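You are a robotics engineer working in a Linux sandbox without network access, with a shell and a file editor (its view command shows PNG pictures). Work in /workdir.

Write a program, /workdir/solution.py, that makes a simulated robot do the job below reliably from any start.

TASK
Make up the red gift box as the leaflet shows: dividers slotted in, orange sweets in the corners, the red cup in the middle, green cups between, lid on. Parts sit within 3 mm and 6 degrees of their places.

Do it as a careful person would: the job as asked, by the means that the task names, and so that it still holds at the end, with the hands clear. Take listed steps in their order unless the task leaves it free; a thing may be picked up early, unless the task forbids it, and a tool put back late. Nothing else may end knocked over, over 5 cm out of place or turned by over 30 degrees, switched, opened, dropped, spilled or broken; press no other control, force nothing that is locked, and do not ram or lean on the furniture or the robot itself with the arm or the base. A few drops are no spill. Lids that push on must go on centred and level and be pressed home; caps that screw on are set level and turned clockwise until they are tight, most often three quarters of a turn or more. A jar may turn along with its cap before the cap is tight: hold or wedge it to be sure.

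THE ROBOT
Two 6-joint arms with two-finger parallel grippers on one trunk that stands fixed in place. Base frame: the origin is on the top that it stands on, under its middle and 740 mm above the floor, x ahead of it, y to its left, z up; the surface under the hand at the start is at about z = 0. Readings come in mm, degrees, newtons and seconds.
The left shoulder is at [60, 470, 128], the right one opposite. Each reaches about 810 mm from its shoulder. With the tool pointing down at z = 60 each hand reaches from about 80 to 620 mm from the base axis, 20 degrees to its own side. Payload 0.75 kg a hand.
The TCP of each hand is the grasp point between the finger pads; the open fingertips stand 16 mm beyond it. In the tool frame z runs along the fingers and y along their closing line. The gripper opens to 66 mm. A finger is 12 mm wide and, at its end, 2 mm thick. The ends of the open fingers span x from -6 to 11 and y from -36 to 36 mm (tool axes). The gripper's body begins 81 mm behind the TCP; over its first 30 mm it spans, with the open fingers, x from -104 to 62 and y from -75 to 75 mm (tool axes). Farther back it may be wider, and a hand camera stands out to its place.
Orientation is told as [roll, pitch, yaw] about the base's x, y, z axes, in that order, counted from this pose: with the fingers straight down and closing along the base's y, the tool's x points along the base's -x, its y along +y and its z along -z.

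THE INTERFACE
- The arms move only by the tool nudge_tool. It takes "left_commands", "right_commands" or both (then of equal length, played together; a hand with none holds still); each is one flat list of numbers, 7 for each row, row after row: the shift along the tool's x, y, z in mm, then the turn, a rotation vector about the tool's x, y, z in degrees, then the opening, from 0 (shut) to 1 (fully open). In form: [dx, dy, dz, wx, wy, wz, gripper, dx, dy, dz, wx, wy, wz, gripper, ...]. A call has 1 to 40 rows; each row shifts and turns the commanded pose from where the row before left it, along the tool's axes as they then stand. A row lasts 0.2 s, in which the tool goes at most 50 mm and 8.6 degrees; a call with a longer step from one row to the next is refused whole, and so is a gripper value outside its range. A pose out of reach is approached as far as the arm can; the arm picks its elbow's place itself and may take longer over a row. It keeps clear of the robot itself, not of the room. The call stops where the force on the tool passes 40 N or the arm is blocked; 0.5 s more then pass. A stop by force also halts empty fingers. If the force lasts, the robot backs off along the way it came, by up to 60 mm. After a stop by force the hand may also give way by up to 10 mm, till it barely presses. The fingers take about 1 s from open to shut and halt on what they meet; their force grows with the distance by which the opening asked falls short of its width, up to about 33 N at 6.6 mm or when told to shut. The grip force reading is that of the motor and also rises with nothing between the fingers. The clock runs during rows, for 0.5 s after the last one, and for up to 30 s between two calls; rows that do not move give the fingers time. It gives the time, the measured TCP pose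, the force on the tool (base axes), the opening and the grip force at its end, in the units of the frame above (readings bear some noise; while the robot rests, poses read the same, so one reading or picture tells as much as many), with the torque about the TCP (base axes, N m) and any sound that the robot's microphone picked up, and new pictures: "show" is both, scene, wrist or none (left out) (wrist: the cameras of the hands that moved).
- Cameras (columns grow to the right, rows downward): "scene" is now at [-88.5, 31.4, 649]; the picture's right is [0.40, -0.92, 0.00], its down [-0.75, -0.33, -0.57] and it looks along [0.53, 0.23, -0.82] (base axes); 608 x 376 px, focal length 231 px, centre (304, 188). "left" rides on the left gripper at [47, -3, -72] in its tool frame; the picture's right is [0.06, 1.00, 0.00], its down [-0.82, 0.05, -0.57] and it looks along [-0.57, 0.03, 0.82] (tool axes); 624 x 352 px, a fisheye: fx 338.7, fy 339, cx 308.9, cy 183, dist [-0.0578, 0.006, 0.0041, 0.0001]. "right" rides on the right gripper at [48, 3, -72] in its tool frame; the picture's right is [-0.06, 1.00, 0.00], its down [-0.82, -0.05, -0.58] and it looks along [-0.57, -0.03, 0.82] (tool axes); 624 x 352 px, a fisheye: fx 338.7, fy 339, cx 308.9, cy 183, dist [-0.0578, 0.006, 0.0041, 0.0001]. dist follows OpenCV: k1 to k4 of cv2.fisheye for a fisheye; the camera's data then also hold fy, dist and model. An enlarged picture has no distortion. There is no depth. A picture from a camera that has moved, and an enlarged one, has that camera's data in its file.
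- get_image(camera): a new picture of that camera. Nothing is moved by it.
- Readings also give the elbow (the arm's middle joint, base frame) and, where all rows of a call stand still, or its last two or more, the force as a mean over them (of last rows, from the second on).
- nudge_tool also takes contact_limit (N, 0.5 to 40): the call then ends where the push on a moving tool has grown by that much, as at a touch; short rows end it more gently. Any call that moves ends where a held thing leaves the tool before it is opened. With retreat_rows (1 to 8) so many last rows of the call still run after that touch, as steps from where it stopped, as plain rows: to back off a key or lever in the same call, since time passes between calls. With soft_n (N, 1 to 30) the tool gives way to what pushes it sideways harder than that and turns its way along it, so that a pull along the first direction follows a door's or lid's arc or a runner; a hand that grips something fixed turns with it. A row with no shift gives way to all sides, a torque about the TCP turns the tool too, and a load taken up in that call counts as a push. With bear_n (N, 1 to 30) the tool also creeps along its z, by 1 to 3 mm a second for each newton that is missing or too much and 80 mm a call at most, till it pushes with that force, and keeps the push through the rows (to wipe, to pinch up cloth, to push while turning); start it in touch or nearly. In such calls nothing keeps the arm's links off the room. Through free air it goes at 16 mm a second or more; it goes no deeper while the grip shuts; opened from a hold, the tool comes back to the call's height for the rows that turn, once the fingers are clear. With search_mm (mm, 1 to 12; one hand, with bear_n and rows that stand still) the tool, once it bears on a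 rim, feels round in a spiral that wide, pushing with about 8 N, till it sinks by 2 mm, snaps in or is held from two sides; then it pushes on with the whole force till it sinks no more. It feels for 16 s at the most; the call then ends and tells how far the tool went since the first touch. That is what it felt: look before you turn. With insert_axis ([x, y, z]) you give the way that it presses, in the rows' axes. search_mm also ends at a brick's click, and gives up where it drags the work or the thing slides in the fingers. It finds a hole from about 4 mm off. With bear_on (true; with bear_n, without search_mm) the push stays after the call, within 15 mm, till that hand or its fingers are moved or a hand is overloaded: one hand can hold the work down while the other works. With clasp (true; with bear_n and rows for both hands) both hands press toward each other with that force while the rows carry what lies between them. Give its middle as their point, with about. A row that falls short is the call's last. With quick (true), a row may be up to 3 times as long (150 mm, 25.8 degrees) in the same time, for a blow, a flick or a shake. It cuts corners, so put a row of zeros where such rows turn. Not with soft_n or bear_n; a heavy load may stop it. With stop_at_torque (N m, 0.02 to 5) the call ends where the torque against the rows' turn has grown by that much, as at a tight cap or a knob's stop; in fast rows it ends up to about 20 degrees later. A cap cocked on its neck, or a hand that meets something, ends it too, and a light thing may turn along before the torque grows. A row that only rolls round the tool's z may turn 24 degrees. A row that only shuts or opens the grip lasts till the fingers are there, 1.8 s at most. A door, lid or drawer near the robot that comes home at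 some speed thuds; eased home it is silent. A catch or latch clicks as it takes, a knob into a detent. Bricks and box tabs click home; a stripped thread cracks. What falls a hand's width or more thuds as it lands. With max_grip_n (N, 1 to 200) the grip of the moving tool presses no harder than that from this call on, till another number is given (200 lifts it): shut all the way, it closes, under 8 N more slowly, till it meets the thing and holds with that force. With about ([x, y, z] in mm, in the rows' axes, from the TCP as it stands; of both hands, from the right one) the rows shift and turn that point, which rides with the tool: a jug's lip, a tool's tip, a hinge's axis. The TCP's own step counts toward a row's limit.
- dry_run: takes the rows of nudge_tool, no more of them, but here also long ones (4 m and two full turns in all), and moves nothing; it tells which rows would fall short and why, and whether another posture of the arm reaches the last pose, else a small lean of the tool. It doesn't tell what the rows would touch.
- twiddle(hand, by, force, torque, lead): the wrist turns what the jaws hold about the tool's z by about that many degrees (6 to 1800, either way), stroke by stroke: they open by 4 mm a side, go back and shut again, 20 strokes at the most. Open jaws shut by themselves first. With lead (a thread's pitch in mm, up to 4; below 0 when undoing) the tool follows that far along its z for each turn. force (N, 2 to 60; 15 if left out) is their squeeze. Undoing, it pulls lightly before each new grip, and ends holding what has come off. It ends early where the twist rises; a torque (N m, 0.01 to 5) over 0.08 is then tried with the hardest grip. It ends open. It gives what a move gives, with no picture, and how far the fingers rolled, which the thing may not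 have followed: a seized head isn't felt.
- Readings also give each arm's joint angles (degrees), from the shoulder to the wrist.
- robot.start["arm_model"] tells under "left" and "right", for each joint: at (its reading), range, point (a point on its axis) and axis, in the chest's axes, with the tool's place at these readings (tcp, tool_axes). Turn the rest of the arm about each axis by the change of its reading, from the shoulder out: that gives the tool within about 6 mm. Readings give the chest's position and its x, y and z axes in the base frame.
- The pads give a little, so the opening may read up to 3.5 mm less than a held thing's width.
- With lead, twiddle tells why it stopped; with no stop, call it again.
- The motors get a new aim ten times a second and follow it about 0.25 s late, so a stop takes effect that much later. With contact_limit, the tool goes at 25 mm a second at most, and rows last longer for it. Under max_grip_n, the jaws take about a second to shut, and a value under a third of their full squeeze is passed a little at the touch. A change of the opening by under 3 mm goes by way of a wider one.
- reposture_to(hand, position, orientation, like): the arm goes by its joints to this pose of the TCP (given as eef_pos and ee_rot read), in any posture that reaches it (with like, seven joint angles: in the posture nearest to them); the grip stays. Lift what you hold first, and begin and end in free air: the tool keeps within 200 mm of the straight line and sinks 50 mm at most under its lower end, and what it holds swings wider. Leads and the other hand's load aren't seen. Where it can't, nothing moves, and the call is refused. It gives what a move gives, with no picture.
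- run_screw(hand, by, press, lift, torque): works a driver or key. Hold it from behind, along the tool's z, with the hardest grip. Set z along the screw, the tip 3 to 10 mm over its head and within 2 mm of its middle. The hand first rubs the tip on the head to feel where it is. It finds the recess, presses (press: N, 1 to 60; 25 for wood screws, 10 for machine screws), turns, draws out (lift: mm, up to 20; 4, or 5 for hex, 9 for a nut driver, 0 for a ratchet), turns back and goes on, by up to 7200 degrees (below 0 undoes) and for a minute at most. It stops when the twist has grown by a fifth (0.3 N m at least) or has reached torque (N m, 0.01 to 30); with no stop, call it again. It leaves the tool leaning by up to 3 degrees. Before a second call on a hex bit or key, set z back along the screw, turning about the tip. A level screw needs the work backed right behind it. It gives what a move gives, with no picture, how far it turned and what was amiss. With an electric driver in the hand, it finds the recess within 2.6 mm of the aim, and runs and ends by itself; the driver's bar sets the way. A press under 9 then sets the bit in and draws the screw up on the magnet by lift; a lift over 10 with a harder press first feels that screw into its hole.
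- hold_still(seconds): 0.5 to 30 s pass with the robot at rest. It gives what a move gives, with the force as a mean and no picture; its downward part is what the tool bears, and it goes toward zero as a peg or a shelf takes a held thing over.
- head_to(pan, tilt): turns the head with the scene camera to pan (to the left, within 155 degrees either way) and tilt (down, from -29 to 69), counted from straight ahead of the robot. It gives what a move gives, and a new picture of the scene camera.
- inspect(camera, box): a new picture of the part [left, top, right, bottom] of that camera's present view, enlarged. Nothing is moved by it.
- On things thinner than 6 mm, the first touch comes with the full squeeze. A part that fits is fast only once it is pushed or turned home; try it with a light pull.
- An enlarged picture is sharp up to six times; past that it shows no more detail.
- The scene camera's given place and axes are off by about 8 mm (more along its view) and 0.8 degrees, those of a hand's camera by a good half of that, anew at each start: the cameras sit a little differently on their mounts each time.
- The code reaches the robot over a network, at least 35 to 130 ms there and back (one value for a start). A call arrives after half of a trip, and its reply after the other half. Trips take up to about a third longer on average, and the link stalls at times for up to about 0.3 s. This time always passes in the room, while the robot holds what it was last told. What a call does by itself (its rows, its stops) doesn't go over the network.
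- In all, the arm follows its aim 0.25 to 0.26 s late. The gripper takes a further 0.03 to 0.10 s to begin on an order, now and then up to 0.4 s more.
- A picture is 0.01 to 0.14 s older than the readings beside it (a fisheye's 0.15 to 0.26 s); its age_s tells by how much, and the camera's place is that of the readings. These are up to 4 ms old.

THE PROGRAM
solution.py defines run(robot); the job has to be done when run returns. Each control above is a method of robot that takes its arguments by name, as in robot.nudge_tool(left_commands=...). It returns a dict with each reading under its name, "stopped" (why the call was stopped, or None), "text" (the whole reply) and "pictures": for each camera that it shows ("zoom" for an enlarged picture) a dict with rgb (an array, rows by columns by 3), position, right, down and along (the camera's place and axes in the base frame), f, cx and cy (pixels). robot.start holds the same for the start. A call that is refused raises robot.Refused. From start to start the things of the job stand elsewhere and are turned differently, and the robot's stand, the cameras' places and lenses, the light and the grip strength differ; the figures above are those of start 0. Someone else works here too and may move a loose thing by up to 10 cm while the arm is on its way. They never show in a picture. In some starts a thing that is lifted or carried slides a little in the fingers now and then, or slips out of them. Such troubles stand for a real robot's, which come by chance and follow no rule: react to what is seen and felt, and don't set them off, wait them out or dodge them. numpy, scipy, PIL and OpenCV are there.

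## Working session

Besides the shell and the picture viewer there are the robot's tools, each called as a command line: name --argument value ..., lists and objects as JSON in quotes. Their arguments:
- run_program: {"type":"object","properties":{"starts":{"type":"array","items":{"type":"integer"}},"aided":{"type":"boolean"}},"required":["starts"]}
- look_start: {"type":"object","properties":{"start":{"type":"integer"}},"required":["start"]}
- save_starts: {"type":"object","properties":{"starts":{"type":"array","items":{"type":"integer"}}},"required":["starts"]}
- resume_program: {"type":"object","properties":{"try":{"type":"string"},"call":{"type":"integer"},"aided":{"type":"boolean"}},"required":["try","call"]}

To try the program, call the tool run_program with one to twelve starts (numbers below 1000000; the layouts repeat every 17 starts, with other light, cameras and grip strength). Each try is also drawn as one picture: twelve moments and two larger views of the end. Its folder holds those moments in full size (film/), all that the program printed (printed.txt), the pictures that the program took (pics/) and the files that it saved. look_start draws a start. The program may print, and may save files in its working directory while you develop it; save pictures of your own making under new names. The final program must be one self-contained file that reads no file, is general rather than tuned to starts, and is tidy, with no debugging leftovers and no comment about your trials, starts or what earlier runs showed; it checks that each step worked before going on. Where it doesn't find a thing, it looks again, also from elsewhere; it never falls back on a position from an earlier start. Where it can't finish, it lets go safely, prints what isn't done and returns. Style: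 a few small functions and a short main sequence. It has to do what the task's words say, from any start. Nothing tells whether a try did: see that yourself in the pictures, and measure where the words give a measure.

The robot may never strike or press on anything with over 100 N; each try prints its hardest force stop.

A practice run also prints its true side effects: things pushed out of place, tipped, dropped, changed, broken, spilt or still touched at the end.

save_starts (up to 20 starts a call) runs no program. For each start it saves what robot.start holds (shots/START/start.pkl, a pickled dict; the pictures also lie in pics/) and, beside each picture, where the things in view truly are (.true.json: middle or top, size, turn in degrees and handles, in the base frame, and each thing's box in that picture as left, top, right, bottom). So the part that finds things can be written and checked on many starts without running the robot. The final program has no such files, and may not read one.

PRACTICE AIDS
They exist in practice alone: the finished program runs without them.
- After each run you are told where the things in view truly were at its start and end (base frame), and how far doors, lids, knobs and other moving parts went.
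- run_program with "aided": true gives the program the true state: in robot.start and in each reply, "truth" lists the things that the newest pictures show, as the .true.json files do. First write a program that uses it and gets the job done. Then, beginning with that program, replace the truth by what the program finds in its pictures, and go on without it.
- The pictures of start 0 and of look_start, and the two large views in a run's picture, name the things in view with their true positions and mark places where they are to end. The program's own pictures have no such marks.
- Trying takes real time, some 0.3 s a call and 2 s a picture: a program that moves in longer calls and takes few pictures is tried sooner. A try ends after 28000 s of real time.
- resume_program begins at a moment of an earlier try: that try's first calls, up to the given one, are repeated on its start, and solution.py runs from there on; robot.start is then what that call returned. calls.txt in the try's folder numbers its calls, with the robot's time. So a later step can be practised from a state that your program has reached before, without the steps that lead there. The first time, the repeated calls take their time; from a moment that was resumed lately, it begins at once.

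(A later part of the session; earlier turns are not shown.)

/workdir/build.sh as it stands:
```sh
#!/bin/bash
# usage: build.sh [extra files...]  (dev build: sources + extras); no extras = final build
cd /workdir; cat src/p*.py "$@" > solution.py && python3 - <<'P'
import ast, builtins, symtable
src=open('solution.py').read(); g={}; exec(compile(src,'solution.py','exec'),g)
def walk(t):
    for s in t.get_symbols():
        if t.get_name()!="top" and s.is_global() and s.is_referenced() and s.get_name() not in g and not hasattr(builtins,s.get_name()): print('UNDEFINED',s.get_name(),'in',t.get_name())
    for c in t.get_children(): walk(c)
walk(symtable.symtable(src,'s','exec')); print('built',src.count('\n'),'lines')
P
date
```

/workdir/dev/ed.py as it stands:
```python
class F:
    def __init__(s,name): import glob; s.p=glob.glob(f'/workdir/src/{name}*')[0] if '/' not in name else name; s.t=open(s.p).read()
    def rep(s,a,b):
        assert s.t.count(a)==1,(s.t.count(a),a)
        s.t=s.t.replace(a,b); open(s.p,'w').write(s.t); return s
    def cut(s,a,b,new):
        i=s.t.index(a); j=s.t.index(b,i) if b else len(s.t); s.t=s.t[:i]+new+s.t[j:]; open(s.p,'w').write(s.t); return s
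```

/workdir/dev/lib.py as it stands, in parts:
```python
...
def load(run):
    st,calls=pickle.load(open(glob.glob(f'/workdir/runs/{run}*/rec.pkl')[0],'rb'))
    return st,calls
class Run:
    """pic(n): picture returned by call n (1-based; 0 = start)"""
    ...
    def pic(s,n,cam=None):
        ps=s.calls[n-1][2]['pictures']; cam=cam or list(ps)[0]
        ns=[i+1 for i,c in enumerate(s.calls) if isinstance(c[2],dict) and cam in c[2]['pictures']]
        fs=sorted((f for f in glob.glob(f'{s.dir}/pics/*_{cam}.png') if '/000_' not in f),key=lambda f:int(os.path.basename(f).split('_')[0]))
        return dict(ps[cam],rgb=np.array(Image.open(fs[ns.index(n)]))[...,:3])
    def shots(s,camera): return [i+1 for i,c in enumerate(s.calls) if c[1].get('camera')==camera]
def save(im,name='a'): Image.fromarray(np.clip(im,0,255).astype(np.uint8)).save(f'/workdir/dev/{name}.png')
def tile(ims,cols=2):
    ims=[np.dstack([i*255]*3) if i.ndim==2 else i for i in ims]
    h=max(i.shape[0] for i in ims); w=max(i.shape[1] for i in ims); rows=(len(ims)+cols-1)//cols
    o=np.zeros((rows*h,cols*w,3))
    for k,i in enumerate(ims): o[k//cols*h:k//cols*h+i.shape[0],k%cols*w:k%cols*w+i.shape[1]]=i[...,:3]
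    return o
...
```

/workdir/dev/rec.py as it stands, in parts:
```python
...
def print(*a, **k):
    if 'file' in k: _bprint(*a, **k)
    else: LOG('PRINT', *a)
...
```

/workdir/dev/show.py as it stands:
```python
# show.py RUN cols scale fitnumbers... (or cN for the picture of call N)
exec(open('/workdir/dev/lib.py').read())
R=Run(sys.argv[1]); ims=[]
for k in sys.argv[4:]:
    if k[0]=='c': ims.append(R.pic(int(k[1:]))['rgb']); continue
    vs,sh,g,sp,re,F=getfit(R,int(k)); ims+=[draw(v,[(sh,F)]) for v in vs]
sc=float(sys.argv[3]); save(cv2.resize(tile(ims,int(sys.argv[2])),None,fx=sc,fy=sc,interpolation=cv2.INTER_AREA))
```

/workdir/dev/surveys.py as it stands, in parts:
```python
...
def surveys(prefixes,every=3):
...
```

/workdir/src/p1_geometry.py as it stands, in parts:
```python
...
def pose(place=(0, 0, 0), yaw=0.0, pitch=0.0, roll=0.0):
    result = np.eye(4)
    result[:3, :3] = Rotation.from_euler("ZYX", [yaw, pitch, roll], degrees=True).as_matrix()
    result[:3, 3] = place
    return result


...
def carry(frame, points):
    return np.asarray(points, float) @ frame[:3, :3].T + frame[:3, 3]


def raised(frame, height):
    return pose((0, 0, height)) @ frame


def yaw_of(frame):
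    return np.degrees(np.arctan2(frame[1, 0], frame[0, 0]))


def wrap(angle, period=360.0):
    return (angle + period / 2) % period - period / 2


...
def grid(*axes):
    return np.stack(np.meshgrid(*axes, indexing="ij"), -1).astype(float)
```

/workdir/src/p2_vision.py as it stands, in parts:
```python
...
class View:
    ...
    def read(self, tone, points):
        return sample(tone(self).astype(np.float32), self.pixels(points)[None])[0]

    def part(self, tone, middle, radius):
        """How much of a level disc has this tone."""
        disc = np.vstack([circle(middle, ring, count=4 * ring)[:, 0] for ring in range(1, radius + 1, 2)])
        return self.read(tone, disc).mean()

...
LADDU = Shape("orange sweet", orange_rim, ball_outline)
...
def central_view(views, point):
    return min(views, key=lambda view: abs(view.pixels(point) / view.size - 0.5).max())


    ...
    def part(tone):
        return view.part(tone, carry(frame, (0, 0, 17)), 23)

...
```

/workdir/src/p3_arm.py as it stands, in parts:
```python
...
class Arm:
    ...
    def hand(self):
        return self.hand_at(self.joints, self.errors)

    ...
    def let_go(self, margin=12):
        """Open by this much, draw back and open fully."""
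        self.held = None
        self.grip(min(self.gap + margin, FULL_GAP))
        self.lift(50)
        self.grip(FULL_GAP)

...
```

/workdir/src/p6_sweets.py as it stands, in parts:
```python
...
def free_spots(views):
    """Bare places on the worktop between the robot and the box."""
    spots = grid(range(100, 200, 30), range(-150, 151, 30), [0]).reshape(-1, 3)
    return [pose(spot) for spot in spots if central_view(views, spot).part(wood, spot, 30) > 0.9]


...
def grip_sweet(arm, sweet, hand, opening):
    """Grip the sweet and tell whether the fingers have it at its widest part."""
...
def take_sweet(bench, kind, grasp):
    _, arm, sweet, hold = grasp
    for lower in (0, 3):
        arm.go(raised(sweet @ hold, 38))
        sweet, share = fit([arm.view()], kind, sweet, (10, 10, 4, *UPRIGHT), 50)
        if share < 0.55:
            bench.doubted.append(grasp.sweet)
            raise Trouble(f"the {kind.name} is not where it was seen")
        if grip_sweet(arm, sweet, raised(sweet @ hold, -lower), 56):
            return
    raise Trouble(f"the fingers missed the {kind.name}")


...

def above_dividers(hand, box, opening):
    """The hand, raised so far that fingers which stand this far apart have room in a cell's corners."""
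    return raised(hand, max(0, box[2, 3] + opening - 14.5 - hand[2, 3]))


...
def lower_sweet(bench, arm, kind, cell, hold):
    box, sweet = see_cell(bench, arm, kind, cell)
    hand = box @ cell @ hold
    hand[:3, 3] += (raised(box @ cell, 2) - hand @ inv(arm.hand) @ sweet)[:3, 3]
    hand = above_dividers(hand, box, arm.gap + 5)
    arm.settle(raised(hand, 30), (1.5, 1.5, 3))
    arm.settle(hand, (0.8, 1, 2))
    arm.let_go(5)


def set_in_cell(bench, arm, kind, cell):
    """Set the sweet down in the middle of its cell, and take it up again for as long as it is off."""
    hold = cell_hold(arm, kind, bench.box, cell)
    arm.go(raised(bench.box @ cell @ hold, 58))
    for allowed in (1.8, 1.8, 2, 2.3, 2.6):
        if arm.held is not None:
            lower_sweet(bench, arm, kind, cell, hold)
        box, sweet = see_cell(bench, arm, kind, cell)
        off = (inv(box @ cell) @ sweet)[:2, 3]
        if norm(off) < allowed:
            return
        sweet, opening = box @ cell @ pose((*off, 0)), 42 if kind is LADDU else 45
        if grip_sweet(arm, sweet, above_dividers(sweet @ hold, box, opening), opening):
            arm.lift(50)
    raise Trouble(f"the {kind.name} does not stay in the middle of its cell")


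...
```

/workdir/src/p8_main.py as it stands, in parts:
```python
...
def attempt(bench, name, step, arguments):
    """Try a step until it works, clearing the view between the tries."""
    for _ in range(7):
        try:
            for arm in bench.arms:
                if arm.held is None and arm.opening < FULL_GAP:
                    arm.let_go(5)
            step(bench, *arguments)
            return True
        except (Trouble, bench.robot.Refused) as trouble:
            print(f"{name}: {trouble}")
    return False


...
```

```bash
cd /workdir && awk -F'[][]' '($2>=385 && $2<=420)||($2>504&&$2<580)' runs/022_start73/log.txt | grep -v "box\|settle" | cut -c1-150; python3 dev/show.py 022_start73 2 1 333 396; cat > dev/t37.py <<'E'
exec(open('/workdir/dev/surveys.py').read())
seen=set()
for run,e,vs,box,T in surveys(['020','022']):
    if run in seen: continue
    seen.add(run)
    S=grid(range(100, 200, 30), range(-150, 151, 30), [0]).reshape(-1, 3)
    w=np.array([central_view(vs,s).part(wood,s,33) for s in S]); print(run[4:],[(w>t).sum().item() for t in (.9,.95,.98,.99,.999)],end='; ')
E
python3 dev/t37.py
```

```text
[389]   fit#314 green cup 0.67 [1.7 0.1 0.6 0.0 0.0 0.0] at [321.9 -68.5 6.7] true 325 -73 22 y-102 t0
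[389] STEP green cup [-59.0 0.0]
[398]   sweets g102,-341 o491,-387 o236,-232 o88,-60 o106,84
[401]   fit#324 green cup 0.90 [3.7 -1.4 -0.7 -0.0 0.0 -0.0] at [106.5 -343.1 1.3] true 108 -348 16 y145 t0
[408]     grip right 39.9
[507]     grip right 41.2
[511]   fit#398 green cup 0.74 [-1.7 0.3 1.7 -0.0 -0.0 0.0] at [263.7 -9.6 64.9] true 266 -17 80 y-116 t24
[521]   fit#400 green cup 0.62 [-3.1 -4.8 0.1 0.0 -0.0 0.0] at [258.5 -14.1 6.4] true 262 -18 22 y-120 t0
[526]     grip right 40.2
[528]   fit#402 green cup 0.74 [-0.2 0.1 1.0 0.0 -0.0 0.0] at [259.7 -13.8 52.8] true 263 -18 69 y-120 t0
[538]   fit#404 green cup 0.60 [-0.7 -1.7 0.3 0.0 0.0 0.0] at [260.9 -11.2 5.1] 
[546]     grip right 40.2
[548]   fit#406 green cup 0.80 [-0.6 0.7 -0.1 0.0 0.0 -0.0] at [261.3 -10.8 50.8] true 263 -17 68 y-122 t0
[557]   fit#408 green cup 0.67 [0.7 -1.6 0.8 0.0 0.0 0.0] at [262.4 -10.5 6.5] true 265 -17 22 y-122 t0
[557] STEP orange sweet [59.0 59.0]
[566]   sweets o491,-387 o236,-232 o88,-60 o106,84
[569]   fit#417 orange sweet 0.77 [2.7 2.0 1.1 -0.0 0.0 0.0] at [239.3 -230.9 3.0] true 240 -237 23 y137 t0
[575]     grip right 35.7
[579]   fit#419 orange sweet 0.94 [-0.4 -0.1 -2.2 0.0 -0.0 -0.0] at [379.9 49.0 57.7] true 383 42 77 y-58 t2
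start51 [38, 33, 31, 31, 30]; start52 [37, 36, 35, 33, 33]; start54 [31, 28, 24, 23, 19]; start55 [26, 25, 24, 24, 23]; start56 [31, 27, 25, 24, 18]; start57 [39, 38, 37, 36, 34]; start58 [21, 21, 19, 16, 13]; start59 [24, 21, 19, 18, 17]; start61 [40, 40, 31, 30, 29]; start62 [24, 21, 19, 18, 17]; start65 [34, 30, 26, 25, 24]; start66 [34, 33, 31, 29, 23]; start68 [37, 36, 32, 30, 28]; start70 [27, 26, 25, 24, 22]; start72 [24, 18, 17, 16, 16]; start73 [33, 31, 27, 27, 23]; start77 [24, 22, 20, 18, 14]; start80 [31, 30, 23, 22, 20]; start83 [41, 40, 39, 37, 34]; start84 [21, 16, 10, 9, 8]; 
```

View /workdir/dev/a.png

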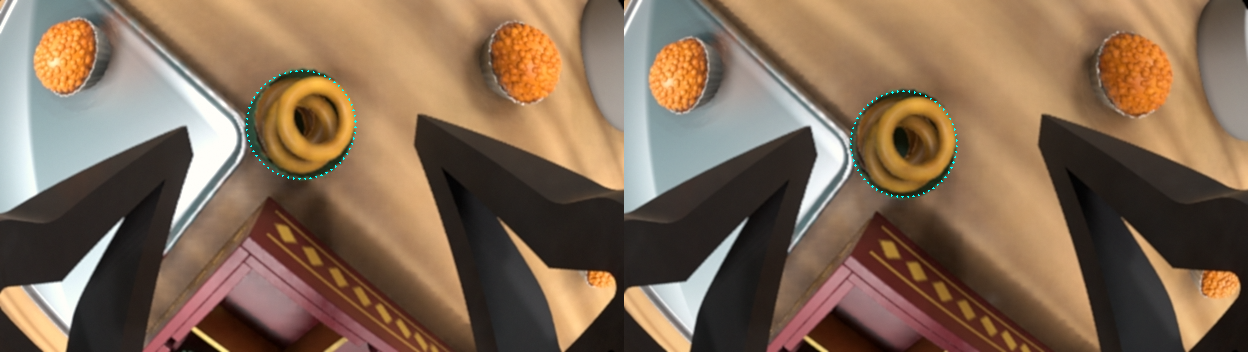

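```bash
cd /workdir && cat > dev/t38.py <<'E'
exec(open('/workdir/dev/lib.py').read())
np.set_printoptions(precision=2)
KN={'RED_CUP':'cup of fried coils','GREEN_CUP':'cup of fried rings','LADDU':'orange laddu'}
A={}
for run in sorted(sum((glob.glob('/workdir/runs/%s*'%a) for a in sys.argv[1:]),[])):
    R=Run(os.path.basename(run)); fs=pickle.load(open(R.dir+'/fits.pkl','rb'))
    for a,b in zip(fs,fs[1:]):
        if a[0]=='BOX' and b[0] in KN and a[5][0][0]==b[5][0][0] and b[5][0][3] is not None and b[5][0][3][1]>55:
            p=(inv(a[4])@b[4])[:3,3]; cell=np.round(p[:2]/59); off=p[:2]-59*cell
            T=R.calls[b[5][0][0]-1][2].get('truth') or []; tb=[t for t in T if t['name']=='red gift box']
            if not tb: continue
            B=pose((*tb[0]['centre'][:2],0),yaw_of(a[4])+wrap(tb[0]['yaw']-yaw_of(a[4]),90))
            to=min((carry(inv(B),t['centre'])[:2]-59*cell for t in T if t['name']==KN[b[0]]),key=norm,default=None)
            if to is None or norm(to)>5: continue
            M=pose(yaw=yaw_of(a[4])-yaw_of(b[5][0][3][0]))[:2,:2]
            A.setdefault((b[0],R.calls[b[5][0][0]-1][1]['camera']),[]).append([*M@off,*M@to,*M@(off-to)])
for k,v in sorted(A.items()): v=np.array(v); print(k,len(v),np.median(v,0),1.48*np.median(abs(v-np.median(v,0)),0))
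E
python3 dev/t38.py 022; echo; python3 dev/t38.py 019 020; grep -h -B1 "not where it was\|no longer where" runs/0{18,19,20,22}*/log.txt | grep fit | awk '{print $3,$4,$5}' | tr '\n' ';'
```

```text
('GREEN_CUP', 'left') 7 [ 0.18 -0.18  0.   -0.18  0.16 -0.07] [0.66 0.74 0.7  0.79 0.22 0.62]
('GREEN_CUP', 'right') 31 [ 0.08 -0.4  -0.02 -0.    0.   -0.48] [0.6  1.01 0.83 1.05 0.35 0.76]
('LADDU', 'left') 10 [-0.08  0.03  0.16 -0.18 -0.31  0.01] [0.53 0.9  0.6  0.97 0.53 0.17]
('LADDU', 'right') 29 [-0.24 -0.31  0.   -0.   -0.32  0.21] [0.51 1.44 0.51 1.5  0.42 0.71]
('RED_CUP', 'right') 7 [-0.03 -0.12  0.    0.    0.14 -0.12] [0.26 0.69 0.   1.12 0.26 0.67]

('GREEN_CUP', 'left') 13 [ 0.81 -0.02  0.55 -0.12  0.1  -0.28] [0.23 0.7  0.58 0.91 0.27 0.54]
('GREEN_CUP', 'right') 48 [ 0.01 -0.01 -0.01  0.07  0.12 -0.13] [0.7  0.74 0.94 0.96 0.44 0.48]
('LADDU', 'left') 28 [-0.06 -0.04 -0.01  0.01 -0.04  0.11] [1.13 1.14 1.42 1.64 0.53 0.88]
('LADDU', 'right') 31 [-0.37 -0.1  -0.11 -0.23 -0.15  0.18] [0.81 0.78 0.93 0.94 0.67 1.01]
('RED_CUP', 'right') 10 [ 0.34 -0.01  0.02  0.   -0.17 -0.01] [0.17 0.52 0.03 1.02 0.37 0.46]
red cup 0.08;orange sweet 0.43;green cup 0.10;green cup 0.05;orange sweet 0.08;orange sweet 0.00;green cup 0.00;green cup 0.50;green cup 0.53;green cup 0.47;green cup 0.50;red cup 0.12;
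```

```bash
cd /workdir && cat > /tmp/e4.py <<'E'
exec(open('/workdir/dev/ed.py').read())
f=F('p6')
f.rep(".part(wood, spot, 30) > 0.9]",".part(wood, spot, 35) > 0.985]")
f.rep("grid(range(100, 200, 30), range(-150, 151, 30), [0])","grid(range(90, 200, 25), range(-180, 151, 30), [0])")
f.rep("if share < 0.55:","if share < (0.55 if kind is LADDU else 0.45):")
f.rep('''def above_dividers(hand, box, opening):
    """The hand, raised so far that fingers which stand this far apart have room in a cell's corners."""
    return raised(hand, max(0, box[2, 3] + opening - 14.5 - hand[2, 3]))
''','''def cell_opening(kind):
    return 42.5 if kind is LADDU else 45


def above_dividers(hand, box, kind):
    """The hand, raised so far that the opened fingers have room in a cell's corners."""
    return raised(hand, max(0, box[2, 3] + cell_opening(kind) - 14.5 - hand[2, 3]))
''')
f.rep("above_dividers(hand, box, arm.gap + 5)","above_dividers(hand, box, kind)")
f.rep("    arm.let_go(5)\n","    arm.let_go(max(4, cell_opening(kind) - arm.gap))\n")
f.rep("(1.8, 1.8, 2, 2.3, 2.6)","(1.7, 1.7, 2, 2.3, 2.6)")
f.rep('''        sweet, opening = box @ cell @ pose((*off, 0)), 42 if kind is LADDU else 45
        if grip_sweet(arm, sweet, above_dividers(sweet @ hold, box, opening), opening):''','''        sweet = box @ cell @ pose((*off, 0))
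        if grip_sweet(arm, sweet, above_dividers(sweet @ hold, box, kind), cell_opening(kind)):''')
E
python3 /tmp/e4.py; ./build.sh dev/rec.py
```

```text
built 1259 lines
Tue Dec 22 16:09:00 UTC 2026
```

run_program --starts '[86,88,90,91,92,93,95,96,98,99,111,114]' --aided true

```text
start 86: the program ran to its end; ended at 822 s after 651 calls; force stops 0; side effects: none; picture: runs/023_start86/film.png
truly, at the start (base frame, mm): red gift box middle [340.0, 14.0, 26.0], turned -88.0 degrees; gold divider middle [208.0, 241.0, 22.0], turned -89.0 degrees; gold divider middle [244.0, 242.0, 22.0], turned -89.0 degrees; gold divider middle [280.0, 243.0, 22.0], turned -89.0 degrees; gold divider middle [316.0, 244.0, 22.0], turned -89.0 degrees; orange laddu middle [184.0, -24.0, 19.0], turned 21.0 degrees; orange laddu middle [243.0, -169.0, 23.0], turned -22.0 degrees; orange laddu middle [241.0, -232.0, 23.0], turned 2.0 degrees; orange laddu middle [316.0, -152.0, 23.0], turned -129.0 degrees; cup of fried rings middle [134.0, -251.0, 16.0], turned 30.0 degrees; cup of fried rings middle [317.0, -298.0, 20.0], turned -35.0 degrees; cup of fried rings middle [517.0, -381.0, 16.0], turned 142.0 degrees; cup of fried rings middle [389.0, -225.0, 20.0], turned 59.0 degrees; cup of fried coils middle [390.0, -298.0, 20.0], turned 106.0 degrees; window lid middle [465.0, 238.0, 17.0], turned -92.0 degrees; divider rack middle [262.0, 243.0, 9.0], turned -89.0 degrees
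truly, at the end (base frame, mm): red gift box middle [339.0, 12.0, 26.0], turned -88.0 degrees; gold divider middle [368.0, 13.0, 20.0], turned -88.0 degrees; gold divider middle [309.0, 10.0, 20.0], turned -88.0 degrees; gold divider middle [337.0, 40.0, 20.0], turned 2.0 degrees; gold divider middle [340.0, -19.0, 20.0], turned 2.0 degrees; orange laddu middle [282.0, -51.0, 25.0], turned 52.0 degrees; orange laddu middle [400.0, -45.0, 25.0], turned 85.0 degrees; orange laddu middle [395.0, 74.0, 25.0], turned 153.0 degrees; orange laddu middle [277.0, 68.0, 25.0], turned 111.0 degrees; cup of fried rings middle [336.0, 72.0, 22.0], turned -133.0 degrees; cup of fried rings middle [342.0, -48.0, 22.0], turned 34.0 degrees; cup of fried rings middle [281.0, 9.0, 22.0], turned -37.0 degrees; cup of fried rings middle [399.0, 13.0, 22.0], turned 168.0 degrees; cup of fried coils middle [340.0, 11.0, 22.0], turned 7.0 degrees; window lid middle [339.0, 13.0, 63.0], turned -88.0 degrees; brass barrel middle [335.0, -465.0, 57.0], turned -90.0 degrees

start 88: the program ran to its end; ended at 584 s after 464 calls; force stops 6, the hardest at 45 N; side effects: none; picture: runs/023_start88/film.png
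truly, at the start (base frame, mm): red gift box middle [325.0, -8.0, 26.0], turned -89.0 degrees; gold divider middle [211.0, 236.0, 22.0], turned -94.0 degrees; gold divider middle [247.0, 233.0, 22.0], turned -94.0 degrees; gold divider middle [283.0, 231.0, 22.0], turned -94.0 degrees; gold divider middle [319.0, 228.0, 22.0], turned -94.0 degrees; orange laddu middle [119.0, -24.0, 19.0], turned -166.0 degrees; orange laddu middle [285.0, -201.0, 23.0], turned 38.0 degrees; orange laddu middle [122.0, -208.0, 19.0], turned 150.0 degrees; orange laddu middle [150.0, -109.0, 19.0], turned 94.0 degrees; cup of fried rings middle [79.0, -310.0, 16.0], turned 37.0 degrees; cup of fried rings middle [281.0, -283.0, 20.0], turned -30.0 degrees; cup of fried rings middle [383.0, -175.0, 20.0], turned 11.0 degrees; cup of fried rings middle [383.0, -248.0, 20.0], turned 58.0 degrees; cup of fried coils middle [467.0, -400.0, 16.0], turned 130.0 degrees; window lid middle [519.0, 205.0, 17.0], turned -91.0 degrees; square steel tray middle [310.0, -247.0, 6.0], turned -91.0 degrees
truly, at the end (base frame, mm): red gift box middle [325.0, -8.0, 26.0], turned -88.0 degrees; gold divider middle [354.0, -8.0, 20.0], turned -89.0 degrees; gold divider middle [295.0, -10.0, 20.0], turned -88.0 degrees; gold divider middle [324.0, 20.0, 20.0], turned 2.0 degrees; gold divider middle [325.0, -38.0, 20.0], turned 2.0 degrees; orange laddu middle [119.0, -24.0, 19.0], turned -166.0 degrees; orange laddu middle [285.0, -201.0, 23.0], turned 38.0 degrees; orange laddu middle [122.0, -208.0, 19.0], turned 150.0 degrees; orange laddu middle [150.0, -109.0, 19.0], turned 94.0 degrees; cup of fried rings middle [79.0, -310.0, 16.0], turned 37.0 degrees; cup of fried rings middle [281.0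, -283.0, 20.0], turned -30.0 degrees; cup of fried rings middle [383.0, -175.0, 20.0], turned 11.0 degrees; cup of fried rings middle [383.0, -248.0, 20.0], turned 58.0 degrees; cup of fried coils middle [433.0, -479.0, 16.0], turned 129.0 degrees; window lid middle [519.0, 205.0, 17.0], turned -91.0 degrees; brass barrel middle [348.0, -476.0, 57.0], turned -107.0 degrees

start 90: the program ran to its end; ended at 907 s after 684 calls; force stops 0; side effects: none; picture: runs/023_start90/film.png
truly, at the start (base frame, mm): red gift box middle [323.0, -12.0, 26.0], turned -90.0 degrees; gold divider middle [168.0, 239.0, 22.0], turned -100.0 degrees; gold divider middle [204.0, 233.0, 22.0], turned -100.0 degrees; gold divider middle [239.0, 227.0, 22.0], turned -100.0 degrees; gold divider middle [275.0, 220.0, 22.0], turned -100.0 degrees; orange laddu middle [94.0, -67.0, 19.0], turned -121.0 degrees; orange laddu middle [240.0, -237.0, 23.0], turned 137.0 degrees; orange laddu middle [499.0, -392.0, 19.0], turned 146.0 degrees; orange laddu middle [111.0, 79.0, 19.0], turned 63.0 degrees; cup of fried rings middle [108.0, -348.0, 16.0], turned 145.0 degrees; cup of fried rings middle [63.0, -268.0, 16.0], turned -117.0 degrees; cup of fried rings middle [357.0, -170.0, 20.0], turned 161.0 degrees; cup of fried rings middle [386.0, -237.0, 20.0], turned 59.0 degrees; cup of fried coils middle [97.0, -164.0, 16.0], turned -49.0 degrees; window lid middle [471.0, 233.0, 17.0], turned -176.0 degrees; square steel tray middle [313.0, -237.0, 6.0], turned -90.0 degrees
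truly, at the end (base frame, mm): red gift box middle [323.0, -9.0, 26.0], turned -89.0 degrees; gold divider middle [352.0, -8.0, 20.0], turned -90.0 degrees; gold divider middle [293.0, -9.0, 20.0], turned -89.0 degrees; gold divider middle [323.0, -38.0, 20.0], turned 0.0 degrees; gold divider middle [322.0, 20.0, 20.0], turned 1.0 degrees; orange laddu middle [264.0, 49.0, 25.0], turned 164.0 degrees; orange laddu middle [382.0, 52.0, 25.0], turned -57.0 degrees; orange laddu middle [265.0, -70.0, 25.0], turned 72.0 degrees; orange laddu middle [382.0, -69.0, 25.0], turned -122.0 degrees; cup of fried rings middle [264.0, -10.0, 22.0], turned -20.0 degrees; cup of fried rings middle [324.0, -68.0, 22.0], turned -101.0 degrees; cup of fried rings middle [382.0, -10.0, 22.0], turned -57.0 degrees; cup of fried rings middle [323.0, 50.0, 22.0], turned -97.0 degrees; cup of fried coils middle [322.0, -10.0, 22.0], turned 57.0 degrees; window lid middle [323.0, -10.0, 63.0], turned -179.0 degrees; brass barrel middle [335.0, -465.0, 57.0], turned -90.0 degrees

start 91: the program ran to its end; ended at 850 s after 693 calls; force stops 0; side effects: none; picture: runs/023_start91/film.png
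truly, at the start (base frame, mm): red gift box middle [344.0, -2.0, 26.0], turned -87.0 degrees; gold divider middle [213.0, 224.0, 22.0], turned -85.0 degrees; gold divider middle [249.0, 228.0, 22.0], turned -85.0 degrees; gold divider middle [285.0, 231.0, 22.0], turned -85.0 degrees; gold divider middle [321.0, 234.0, 22.0], turned -85.0 degrees; orange laddu middle [92.0, -49.0, 19.0], turned -63.0 degrees; orange laddu middle [309.0, -239.0, 23.0], turned 131.0 degrees; orange laddu middle [473.0, -412.0, 19.0], turned 11.0 degrees; orange laddu middle [45.0, -256.0, 19.0], turned 163.0 degrees; cup of fried rings middle [76.0, -133.0, 16.0], turned -133.0 degrees; cup of fried rings middle [313.0, -310.0, 20.0], turned -35.0 degrees; cup of fried rings middle [278.0, -151.0, 20.0], turned -132.0 degrees; cup of fried rings middle [386.0, -237.0, 20.0], turned 59.0 degrees; cup of fried coils middle [386.0, -310.0, 20.0], turned 106.0 degrees; window lid middle [465.0, 225.0, 17.0], turned -93.0 degrees; square steel tray middle [313.0, -237.0, 6.0], turned -90.0 degrees
truly, at the end (base frame, mm): red gift box middle [343.0, -2.0, 26.0], turned -87.0 degrees; gold divider middle [372.0, 0.0, 20.0], turned -88.0 degrees; gold divider middle [313.0, -3.0, 20.0], turned -87.0 degrees; gold divider middle [342.0, 28.0, 20.0], turned 3.0 degrees; gold divider middle [344.0, -31.0, 20.0], turned 3.0 degrees; orange laddu middle [404.0, -59.0, 25.0], turned 44.0 degrees; orange laddu middle [399.0, 61.0, 25.0], turned -62.0 degrees; orange laddu middle [286.0, -64.0, 25.0], turned -61.0 degrees; orange laddu middle [280.0, 55.0, 25.0], turned 106.0 degrees; cup of fried rings middle [345.0, -61.0, 22.0], turned -42.0 degrees; cup of fried rings middle [283.0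, -5.0, 22.0], turned -152.0 degrees; cup of fried rings middle [402.0, 2.0, 22.0], turned 16.0 degrees; cup of fried rings middle [339.0, 58.0, 22.0], turned -145.0 degrees; cup of fried coils middle [343.0, -1.0, 22.0], turned 9.0 degrees; window lid middle [343.0, -2.0, 63.0], turned -87.0 degrees; brass barrel middle [335.0, -465.0, 57.0], turned -90.0 degrees

start 92: the program ran to its end; ended at 756 s after 549 calls; force stops 0; side effects: none; picture: runs/023_start92/film.png
truly, at the start (base frame, mm): red gift box middle [290.0, 61.0, 26.0], turned -89.0 degrees; gold divider middle [133.0, 285.0, 22.0], turned -95.0 degrees; gold divider middle [169.0, 282.0, 22.0], turned -95.0 degrees; gold divider middle [205.0, 279.0, 22.0], turned -95.0 degrees; gold divider middle [240.0, 276.0, 22.0], turned -95.0 degrees; orange laddu middle [126.0, 18.0, 19.0], turned -27.0 degrees; orange laddu middle [51.0, -166.0, 19.0], turned 99.0 degrees; orange laddu middle [147.0, -50.0, 19.0], turned 98.0 degrees; orange laddu middle [437.0, -6.0, 19.0], turned -81.0 degrees; cup of fried rings middle [238.0, -194.0, 20.0], turned 40.0 degrees; cup of fried rings middle [359.0, -114.0, 20.0], turned -82.0 degrees; cup of fried rings middle [460.0, -322.0, 16.0], turned -83.0 degrees; cup of fried rings middle [153.0, -144.0, 16.0], turned 139.0 degrees; cup of fried coils middle [386.0, -260.0, 20.0], turned 106.0 degrees; window lid middle [472.0, 287.0, 17.0], turned -91.0 degrees; square steel tray middle [313.0, -187.0, 6.0], turned -90.0 degrees
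truly, at the end (base frame, mm): red gift box middle [290.0, 58.0, 26.0], turned -89.0 degrees; gold divider middle [319.0, 59.0, 20.0], turned -89.0 degrees; gold divider middle [260.0, 57.0, 20.0], turned -89.0 degrees; gold divider middle [289.0, 88.0, 20.0], turned 1.0 degrees; gold divider middle [290.0, 29.0, 20.0], turned 1.0 degrees; orange laddu middle [232.0, 117.0, 25.0], turned -61.0 degrees; orange laddu middle [233.0, -2.0, 25.0], turned 84.0 degrees; orange laddu middle [350.0, 0.0, 25.0], turned -10.0 degrees; orange laddu middle [347.0, 118.0, 25.0], turned -18.0 degrees; cup of fried rings middle [350.0, 60.0, 22.0], turned -169.0 degrees; cup of fried rings middle [290.0, -2.0, 22.0], turned -67.0 degrees; cup of fried rings middle [231.0, 57.0, 22.0], turned 98.0 degrees; cup of fried rings middle [289.0, 117.0, 22.0], turned -57.0 degrees; cup of fried coils middle [290.0, 57.0, 22.0], turned -44.0 degrees; window lid middle [290.0, 59.0, 63.0], turned -89.0 degrees; brass barrel middle [335.0, -415.0, 57.0], turned -90.0 degrees

start 93: the program ran to its end; ended at 888 s after 667 calls; force stops 0; side effects: none; picture: runs/023_start93/film.png
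truly, at the start (base frame, mm): red gift box middle [318.0, 67.0, 26.0], turned -90.0 degrees; gold divider middle [163.0, 261.0, 22.0], turned -73.0 degrees; gold divider middle [197.0, 272.0, 22.0], turned -73.0 degrees; gold divider middle [231.0, 282.0, 22.0], turned -73.0 degrees; gold divider middle [266.0, 293.0, 22.0], turned -73.0 degrees; orange laddu middle [150.0, 102.0, 19.0], turned -99.0 degrees; orange laddu middle [113.0, -268.0, 19.0], turned -63.0 degrees; orange laddu middle [240.0, -188.0, 23.0], turned -162.0 degrees; orange laddu middle [102.0, -1.0, 19.0], turned 118.0 degrees; cup of fried rings middle [249.0, -124.0, 20.0], turned -19.0 degrees; cup of fried rings middle [376.0, -185.0, 20.0], turned -176.0 degrees; cup of fried rings middle [461.0, -76.0, 16.0], turned -85.0 degrees; cup of fried rings middle [77.0, -191.0, 16.0], turned 119.0 degrees; cup of fried coils middle [490.0, -356.0, 16.0], turned -109.0 degrees; window lid middle [470.0, 283.0, 17.0], turned -93.0 degrees; square steel tray middle [313.0, -187.0, 6.0], turned -90.0 degrees
truly, at the end (base frame, mm): red gift box middle [318.0, 66.0, 26.0], turned -90.0 degrees; gold divider middle [348.0, 66.0, 20.0], turned -90.0 degrees; gold divider middle [289.0, 65.0, 20.0], turned -90.0 degrees; gold divider middle [318.0, 95.0, 20.0], turned 0.0 degrees; gold divider middle [318.0, 36.0, 20.0], turned 0.0 degrees; orange laddu middle [376.0, 125.0, 25.0], turned 156.0 degrees; orange laddu middle [260.0, 7.0, 25.0], turned -58.0 degrees; orange laddu middle [260.0, 124.0, 25.0], turned 141.0 degrees; orange laddu middle [377.0, 8.0, 25.0], turned -77.0 degrees; cup of fried rings middle [377.0, 68.0, 22.0], turned 147.0 degrees; cup of fried rings middle [318.0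, 125.0, 22.0], turned 84.0 degrees; cup of fried rings middle [259.0, 65.0, 22.0], turned 80.0 degrees; cup of fried rings middle [319.0, 8.0, 22.0], turned -144.0 degrees; cup of fried coils middle [318.0, 66.0, 22.0], turned -17.0 degrees; window lid middle [319.0, 65.0, 63.0], turned -89.0 degrees; brass barrel middle [335.0, -415.0, 57.0], turned -90.0 degrees

start 95: the program ran to its end; ended at 855 s after 659 calls; force stops 0; side effects: none; picture: runs/023_start95/film.png
truly, at the start (base frame, mm): red gift box middle [323.0, -10.0, 26.0], turned -87.0 degrees; gold divider middle [177.0, 231.0, 22.0], turned -82.0 degrees; gold divider middle [213.0, 235.0, 22.0], turned -82.0 degrees; gold divider middle [249.0, 240.0, 22.0], turned -82.0 degrees; gold divider middle [285.0, 245.0, 22.0], turned -82.0 degrees; orange laddu middle [240.0, -164.0, 23.0], turned 90.0 degrees; orange laddu middle [133.0, -74.0, 19.0], turned 94.0 degrees; orange laddu middle [70.0, -213.0, 19.0], turned 4.0 degrees; orange laddu middle [313.0, -164.0, 23.0], turned -129.0 degrees; cup of fried rings middle [249.0, -282.0, 20.0], turned -4.0 degrees; cup of fried rings middle [145.0, -284.0, 16.0], turned -170.0 degrees; cup of fried rings middle [386.0, -164.0, 20.0], turned 12.0 degrees; cup of fried rings middle [386.0, -237.0, 20.0], turned 59.0 degrees; cup of fried coils middle [435.0, -371.0, 16.0], turned -92.0 degrees; window lid middle [465.0, 225.0, 17.0], turned -90.0 degrees; square steel tray middle [313.0, -237.0, 6.0], turned -90.0 degrees
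truly, at the end (base frame, mm): red gift box middle [323.0, -11.0, 26.0], turned -86.0 degrees; gold divider middle [353.0, -9.0, 20.0], turned -86.0 degrees; gold divider middle [293.0, -13.0, 20.0], turned -86.0 degrees; gold divider middle [321.0, 18.0, 20.0], turned 4.0 degrees; gold divider middle [325.0, -40.0, 20.0], turned 4.0 degrees; orange laddu middle [386.0, -66.0, 25.0], turned -4.0 degrees; orange laddu middle [377.0, 54.0, 25.0], turned -82.0 degrees; orange laddu middle [267.0, -74.0, 25.0], turned 23.0 degrees; orange laddu middle [259.0, 43.0, 25.0], turned 135.0 degrees; cup of fried rings middle [319.0, 49.0, 22.0], turned 151.0 degrees; cup of fried rings middle [381.0, -6.0, 22.0], turned -7.0 degrees; cup of fried rings middle [263.0, -15.0, 22.0], turned 136.0 degrees; cup of fried rings middle [326.0, -70.0, 22.0], turned 92.0 degrees; cup of fried coils middle [323.0, -9.0, 22.0], turned -60.0 degrees; window lid middle [323.0, -11.0, 63.0], turned -86.0 degrees; brass barrel middle [335.0, -465.0, 57.0], turned -90.0 degrees

start 96: the program ran to its end; ended at 781 s after 565 calls; force stops 0; side effects: none; picture: runs/023_start96/film.png
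truly, at the start (base frame, mm): red gift box middle [274.0, 58.0, 26.0], turned -91.0 degrees; gold divider middle [140.0, 275.0, 22.0], turned -92.0 degrees; gold divider middle [176.0, 274.0, 22.0], turned -92.0 degrees; gold divider middle [212.0, 273.0, 22.0], turned -92.0 degrees; gold divider middle [248.0, 272.0, 22.0], turned -92.0 degrees; orange laddu middle [352.0, -190.0, 23.0], turned -77.0 degrees; orange laddu middle [52.0, 80.0, 19.0], turned -69.0 degrees; orange laddu middle [201.0, -254.0, 23.0], turned -178.0 degrees; orange laddu middle [126.0, -180.0, 19.0], turned 108.0 degrees; cup of fried rings middle [355.0, -110.0, 20.0], turned 105.0 degrees; cup of fried rings middle [277.0, -197.0, 20.0], turned -156.0 degrees; cup of fried rings middle [-7.0, -136.0, 16.0], turned 173.0 degrees; cup of fried rings middle [388.0, -357.0, 16.0], turned -134.0 degrees; cup of fried coils middle [347.0, -259.0, 20.0], turned 104.0 degrees; window lid middle [430.0, 286.0, 17.0], turned -87.0 degrees; brass barrel middle [285.0, -415.0, 57.0], turned -90.0 degrees
truly, at the end (base frame, mm): red gift box middle [273.0, 55.0, 26.0], turned -91.0 degrees; gold divider middle [302.0, 54.0, 20.0], turned -91.0 degrees; gold divider middle [243.0, 55.0, 20.0], turned -91.0 degrees; gold divider middle [274.0, 84.0, 20.0], turned -1.0 degrees; gold divider middle [273.0, 25.0, 20.0], turned -1.0 degrees; orange laddu middle [215.0, 115.0, 25.0], turned 118.0 degrees; orange laddu middle [213.0, -3.0, 25.0], turned -38.0 degrees; orange laddu middle [334.0, 113.0, 25.0], turned -3.0 degrees; orange laddu middle [334.0, -7.0, 25.0], turned -159.0 degrees; cup of fried rings middle [274.0, 114.0, 22.0], turned -135.0 degrees; cup of fried rings middle [332.0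, 54.0, 22.0], turned -98.0 degrees; cup of fried rings middle [215.0, 56.0, 22.0], turned 134.0 degrees; cup of fried rings middle [274.0, -5.0, 22.0], turned -104.0 degrees; cup of fried coils middle [274.0, 54.0, 22.0], turned -46.0 degrees; window lid middle [274.0, 55.0, 63.0], turned -91.0 degrees; brass barrel middle [285.0, -415.0, 57.0], turned -90.0 degrees

start 98: the program ran to its end; ended at 811 s after 597 calls; force stops 0; side effects: none; picture: runs/023_start98/film.png
truly, at the start (base frame, mm): 
truly, at the end (base frame, mm): red gift box middle [341.0, 2.0, 26.0], turned -83.0 degrees; gold divider middle [369.0, 6.0, 20.0], turned -83.0 degrees; gold divider middle [311.0, -2.0, 20.0], turned -83.0 degrees; gold divider middle [337.0, 31.0, 20.0], turned 7.0 degrees; gold divider middle [344.0, -27.0, 20.0], turned 7.0 degrees; orange laddu middle [391.0, 69.0, 25.0], turned 49.0 degrees; orange laddu middle [405.0, -49.0, 25.0], turned 179.0 degrees; orange laddu middle [274.0, 53.0, 25.0], turned 70.0 degrees; orange laddu middle [290.0, -64.0, 25.0], turned 152.0 degrees; cup of fried rings middle [348.0, -57.0, 22.0], turned 43.0 degrees; cup of fried rings middle [282.0, -4.0, 22.0], turned -58.0 degrees; cup of fried rings middle [399.0, 10.0, 22.0], turned 88.0 degrees; cup of fried rings middle [335.0, 61.0, 22.0], turned -158.0 degrees; cup of fried coils middle [341.0, 3.0, 22.0], turned 39.0 degrees; window lid middle [341.0, 3.0, 63.0], turned -83.0 degrees; brass barrel middle [335.0, -465.0, 57.0], turned -90.0 degrees

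start 99: the program ran to its end; ended at 762 s after 566 calls; force stops 0; side effects: none; picture: runs/023_start99/film.png
truly, at the start (base frame, mm): red gift box middle [310.0, 51.0, 26.0], turned -85.0 degrees; gold divider middle [136.0, 264.0, 22.0], turned -88.0 degrees; gold divider middle [172.0, 265.0, 22.0], turned -88.0 degrees; gold divider middle [208.0, 266.0, 22.0], turned -88.0 degrees; gold divider middle [244.0, 267.0, 22.0], turned -88.0 degrees; orange laddu middle [128.0, 56.0, 19.0], turned -177.0 degrees; orange laddu middle [85.0, -84.0, 19.0], turned -104.0 degrees; orange laddu middle [88.0, -262.0, 19.0], turned 77.0 degrees; orange laddu middle [340.0, -138.0, 23.0], turned -128.0 degrees; cup of fried rings middle [340.0, -243.0, 20.0], turned -43.0 degrees; cup of fried rings middle [268.0, -198.0, 20.0], turned -61.0 degrees; cup of fried rings middle [413.0, -136.0, 20.0], turned 13.0 degrees; cup of fried rings middle [414.0, -209.0, 20.0], turned 60.0 degrees; cup of fried coils middle [415.0, -282.0, 20.0], turned 107.0 degrees; window lid middle [473.0, 285.0, 17.0], turned -95.0 degrees; square steel tray middle [341.0, -210.0, 6.0], turned -89.0 degrees
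truly, at the end (base frame, mm): red gift box middle [311.0, 49.0, 26.0], turned -86.0 degrees; gold divider middle [340.0, 52.0, 20.0], turned -85.0 degrees; gold divider middle [282.0, 46.0, 20.0], turned -85.0 degrees; gold divider middle [309.0, 79.0, 20.0], turned 4.0 degrees; gold divider middle [313.0, 20.0, 20.0], turned 4.0 degrees; orange laddu middle [364.0, 113.0, 25.0], turned 113.0 degrees; orange laddu middle [259.0, -15.0, 25.0], turned -53.0 degrees; orange laddu middle [248.0, 104.0, 25.0], turned -25.0 degrees; orange laddu middle [375.0, -6.0, 25.0], turned -56.0 degrees; cup of fried rings middle [307.0, 109.0, 22.0], turned 68.0 degrees; cup of fried rings middle [370.0, 55.0, 22.0], turned 109.0 degrees; cup of fried rings middle [315.0, -10.0, 22.0], turned 4.0 degrees; cup of fried rings middle [254.0, 45.0, 22.0], turned -100.0 degrees; cup of fried coils middle [312.0, 50.0, 22.0], turned -53.0 degrees; window lid middle [312.0, 49.0, 63.0], turned -86.0 degrees; brass barrel middle [335.0, -415.0, 57.0], turned -90.0 degrees

start 111: the program ran to its end; ended at 795 s after 578 calls; force stops 0; side effects: none; picture: runs/023_start111/film.png
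truly, at the start (base frame, mm): 
truly, at the end (base frame, mm): red gift box middle [262.0, 7.0, 26.0], turned -95.0 degrees; gold divider middle [290.0, 4.0, 20.0], turned -95.0 degrees; gold divider middle [232.0, 9.0, 20.0], turned -95.0 degrees; gold divider middle [263.0, 36.0, 20.0], turned -5.0 degrees; gold divider middle [259.0, -23.0, 20.0], turned -5.0 degrees; orange laddu middle [326.0, 59.0, 25.0], turned -160.0 degrees; orange laddu middle [198.0, -47.0, 25.0], turned 1.0 degrees; orange laddu middle [208.0, 71.0, 25.0], turned 104.0 degrees; orange laddu middle [315.0, -57.0, 25.0], turned 109.0 degrees; cup of fried rings middle [321.0, 2.0, 22.0], turned -20.0 degrees; cup of fried rings middle [267.0, 65.0, 22.0], turned -160.0 degrees; cup of fried rings middle [257.0, -51.0, 22.0], turned 49.0 degrees; cup of fried rings middle [203.0, 12.0, 22.0], turned -123.0 degrees; cup of fried coils middle [262.0, 7.0, 22.0], turned 85.0 degrees; window lid middle [263.0, 6.0, 63.0], turned -95.0 degrees; brass barrel middle [335.0, -465.0, 57.0], turned -90.0 degrees

start 114: the program ran to its end; ended at 741 s after 564 calls; force stops 0; side effects: none; picture: runs/023_start114/film.png
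truly, at the start (base frame, mm): 
truly, at the end (base frame, mm):
```

```bash
cd /workdir; python3 dev/score.py 023; python3 dev/t34.py 023;  python3 dev/t38.py 023
```

```text
023_start111 OK  div 1.6 coi 0.0 rin 0.8 lad 1.6 lid 1.5 578
023_start114 FAIL div 1.6 coi 1.0 rin 2.2 lad 2.1 lid 9.5 564
023_start86 OK  div 1.8 coi 1.4 rin 1.5 lad 2.0 lid 1.1 651
     [365] green cup: the green cup is not where it was seen
023_start88 FAIL div 1.5 coi 482.6 rin 233.8 lad 271.9 lid 291.7 464
     [275] red cup: the red cup is not where it was seen
     [313] red cup: stopped in row 4 (right hand): the force on the tool passed its limit at 45 N (the readings are from after the stop
     [338] red cup: stopped in row 4 (right hand): the force on the tool passed its limit at 42 N (the readings are from after the stop
     [362] red cup: stopped in row 4 (right hand): the force on the tool passed its limit at 45 N (the readings are from after the stop
     [390] red cup: stopped in row 1 (right hand): the force on the tool passed its limit at 42 N (the readings are from after the stop
     [415] red cup: stopped in row 4 (right hand): the force on the tool passed its limit at 43 N (the readings are from after the stop
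     [457] red cup: stopped in row 4 (right hand): the force on the tool passed its limit at 45 N (the readings are from after the stop
     [464] Not done: red cup, green cup, green cup, green cup, green cup, orange sweet, orange sweet, orange sweet, orange sweet, lid
023_start90 OK  div 0.7 coi 1.4 rin 2.0 lad 2.3 lid 1.1 684
     [449] green cup: stopped in row 4 (right hand): the held thing left the tool
023_start91 OK  div 0.8 coi 1.0 rin 1.4 lad 1.5 lid 0.5 693
     [451] green cup: stopped in row 7 (right hand): the held thing left the tool
023_start92 OK  div 0.7 coi 1.0 rin 1.4 lad 2.3 lid 1.1 549
023_start93 OK  div 1.1 coi 0.0 rin 2.0 lad 1.4 lid 1.5 667
     [580] NOTE nudge_tool ['heard: thud']
     [581] orange sweet: stopped in row 10 (right hand): the held thing left the tool
023_start95 OK  div 0.6 coi 2.0 rin 1.2 lad 2.2 lid 0.5 659
     [524] orange sweet: stopped in row 1 (right hand): the held thing left the tool
023_start96 FAIL div 0.7 coi 1.4 rin 2.3 lad 3.6 lid 1.1 565
     [290] green cup: the green cup is not where it was seen
023_start98 OK  div 1.3 coi 1.0 rin 1.3 lad 1.9 lid 1.1 597
023_start99 OK  div 1.0 coi 1.4 rin 1.9 lad 2.9 lid 1.1 566
start111  R0.2/nan G0.3/0.3 G0.9/0.8 G1.5/0.8 G0.9/nan L1.4/1.9 L0.6/0.6 L0.4/0.4 L0.9/nan
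start114  R0.8/1.0 G1.3/1.4 G1.2/1.4 G0.2/0.1 G1.5/1.1 L0.6/2.1 L0.8/1.0 L0.5/1.3 L1.0/0.8
start86  R0.8/1.0 G2.8/2.2>1.5/1.5 G1.2/1.0 G0.9/1.4 G1.3/1.3 L0.8/1.3 L0.7/0.1 L0.8/1.0 L1.1/nan
start88 
start90  R1.1/nan G2.1/2.2>1.3/1.4 G1.9/1.0>0.9/1.0 G0.9/1.0 G1.1/nan L1.4/2.2 L2.6/2.2>2.5/2.3>1.2/2.0 L1.2/1.0 L1.5/1.0
start91  R1.1/1.4 G0.7/0.9 G0.3/0.1 G0.6/1.5 G1.2/1.1 L0.7/1.0 L1.0/3.0 L0.8/1.0 L0.3/1.2
start92  R1.3/1.4 G1.6/1.0 G0.5/0.0 G1.3/0.0 G0.7/nan L0.3/0.0 L0.9/1.0 L1.5/1.5 L1.2/nan
start93  R1.0/1.0 G1.6/2.0 G1.8/1.4>0.7/0.0 G1.7/1.0>1.4/1.0 G1.2/1.0 L0.6/1.0 L1.6/1.0 L1.0/1.4 L2.8/nan>0.2/1.0
start95  R1.5/2.0 G0.3/0.2 G1.2/1.6 G0.7/1.1 G1.0/nan L1.7/2.0>1.3/2.2 L1.1/1.3 L1.4/1.3 L1.2/1.3
start96  R1.3/nan G0.4/0.0 G0.9/0.0 G1.4/2.3 G0.8/nan L1.4/0.0 L1.5/3.6 L0.8/0.0 L0.4/0.0
start98  R0.7/0.0 G1.8/1.9>0.7/0.5 G1.3/1.3 G0.6/0.5 G0.2/nan L0.5/1.4 L1.2/1.9 L0.7/0.4 L0.8/0.4
start99  R0.9/nan G1.2/0.9 G1.2/1.2 G1.0/0.3 G0.9/nan L0.5/1.9 L3.9/3.8>1.0/1.6 L0.6/1.0 L1.6/2.9
[1.1 1.6 2.  1.  1.9 2.2 0.6 1.  1.2 5.6 6.7 7.2]
[1.  1.6 2.8 1.3 2.3 3.6 0.9 1.7 2.  6.1 6.9 7.9]
('GREEN_CUP', 'left') 3 [ 0.73 -0.54 -0.    0.    0.74 -0.19] [0.02 1.57 0.01 1.28 0.41 0.52]
('GREEN_CUP', 'right') 40 [-0.08 -0.09 -0.08  0.01  0.08 -0.1 ] [0.87 1.01 1.04 0.96 0.49 0.46]
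('LADDU', 'left') 12 [ 0.01 -0.32  0.71 -0.35 -0.38  0.02] [0.55 0.68 1.03 0.56 0.76 0.46]
('LADDU', 'right') 33 [-0.16 -0.27 -0.01 -0.45 -0.02  0.01] [0.74 0.66 0.85 1.24 0.56 0.8 ]
('RED_CUP', 'right') 7 [ 0.21 -0.8   0.   -0.65  0.2  -0.14] [0.76 0.49 1.04 1.12 0.81 0.5 ]
```

```bash
cd /workdir && awk -F'[][]' '($2>=266 && $2<=316)||($2>415)' runs/023_start88/log.txt | grep -v "box" | cut -c1-130; python3 - <<'E'
exec(open('/workdir/dev/lib.py').read())
R=Run('023_start88'); s=[n for n in R.shots('right') if n>270]; print(s); sc=[n for n in R.shots('scene') if n>275][:5]; print(sc)
save(tile([R.pic(s[1])['rgb'],cv2.resize(R.pic(sc[3])['rgb'],(624,352))],2))
E
```

```text
[272]   sweets r465,-398 g77,-310 o284,-201 g377,-246 g383,-174 g281,-283 o119,-208 o147,-109 o115,-24
[275]   fit#269 red cup 0.07 [-13.1 -9.8 0.6 0.0 -0.0 -0.0] at [452.1 -408.4 2.6] true 435 -465 16 y129 t0
[275] PRINT red cup: the red cup is not where it was seen
[284]   sweets g77,-310 o284,-201 g377,-246 g383,-174 g281,-283 o119,-208 o147,-109 o115,-24 r426,-478
[287]   fit#283 red cup 0.98 [-1.9 -1.1 -5.9 -0.0 -0.0 -0.0] at [425.0 -479.3 -3.9] true 428 -480 16 y129 t0
[289]     settle 1 [0.9 1.1 0.7] at [425.0 -479.3 39.1]
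[298]     settle 9 [1.7 0.3 6.2] at [425.0 -479.3 19.1]
[299]     grip right 34.7
[306]   fit#284 red cup 1.00 [2.6 0.8 -0.3 -0.0 0.0 -0.0] at [427.7 -478.5 -4.1] true 430 -479 16 y130 t0
[308]     settle 1 [0.9 0.1 -0.1] at [427.7 -478.5 35.9]
[313] PRINT red cup: stopped in row 4 (right hand): the force on the tool passed its limit at 45 N (the readings are from after th
[427]   sweets g77,-310 o284,-201 g377,-246 g383,-174 g281,-283 o119,-208 o147,-109 o115,-24 r429,-477
[430]   fit#354 red cup 1.00 [-1.9 -0.6 -6.0 -0.0 -0.0 -0.0] at [427.5 -478.4 -4.0] true 430 -479 16 y130 t0
[432]     settle 1 [0.9 1.0 -0.1] at [427.5 -478.4 39.0]
[441]     settle 9 [1.8 0.7 5.6] at [427.5 -478.4 19.0]
[442]     grip right 34.9
[449]   fit#355 red cup 1.00 [2.8 0.2 -0.7 -0.0 0.0 -0.0] at [430.2 -478.2 -4.7] true 433 -479 16 y129 t0
[452]     settle 2 [0.4 0.3 0.3] at [430.2 -478.2 35.3]
[457] PRINT red cup: stopped in row 4 (right hand): the force on the tool passed its limit at 45 N (the readings are from after th
[457] STEP hands
[464] PRINT Not done: red cup, green cup, green cup, green cup, green cup, orange sweet, orange sweet, orange sweet, orange sweet,
[464] real 639 cpu 50
[275, 287, 306, 328, 353, 377, 405, 430, 449]
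[280, 281, 282, 283, 284]
```

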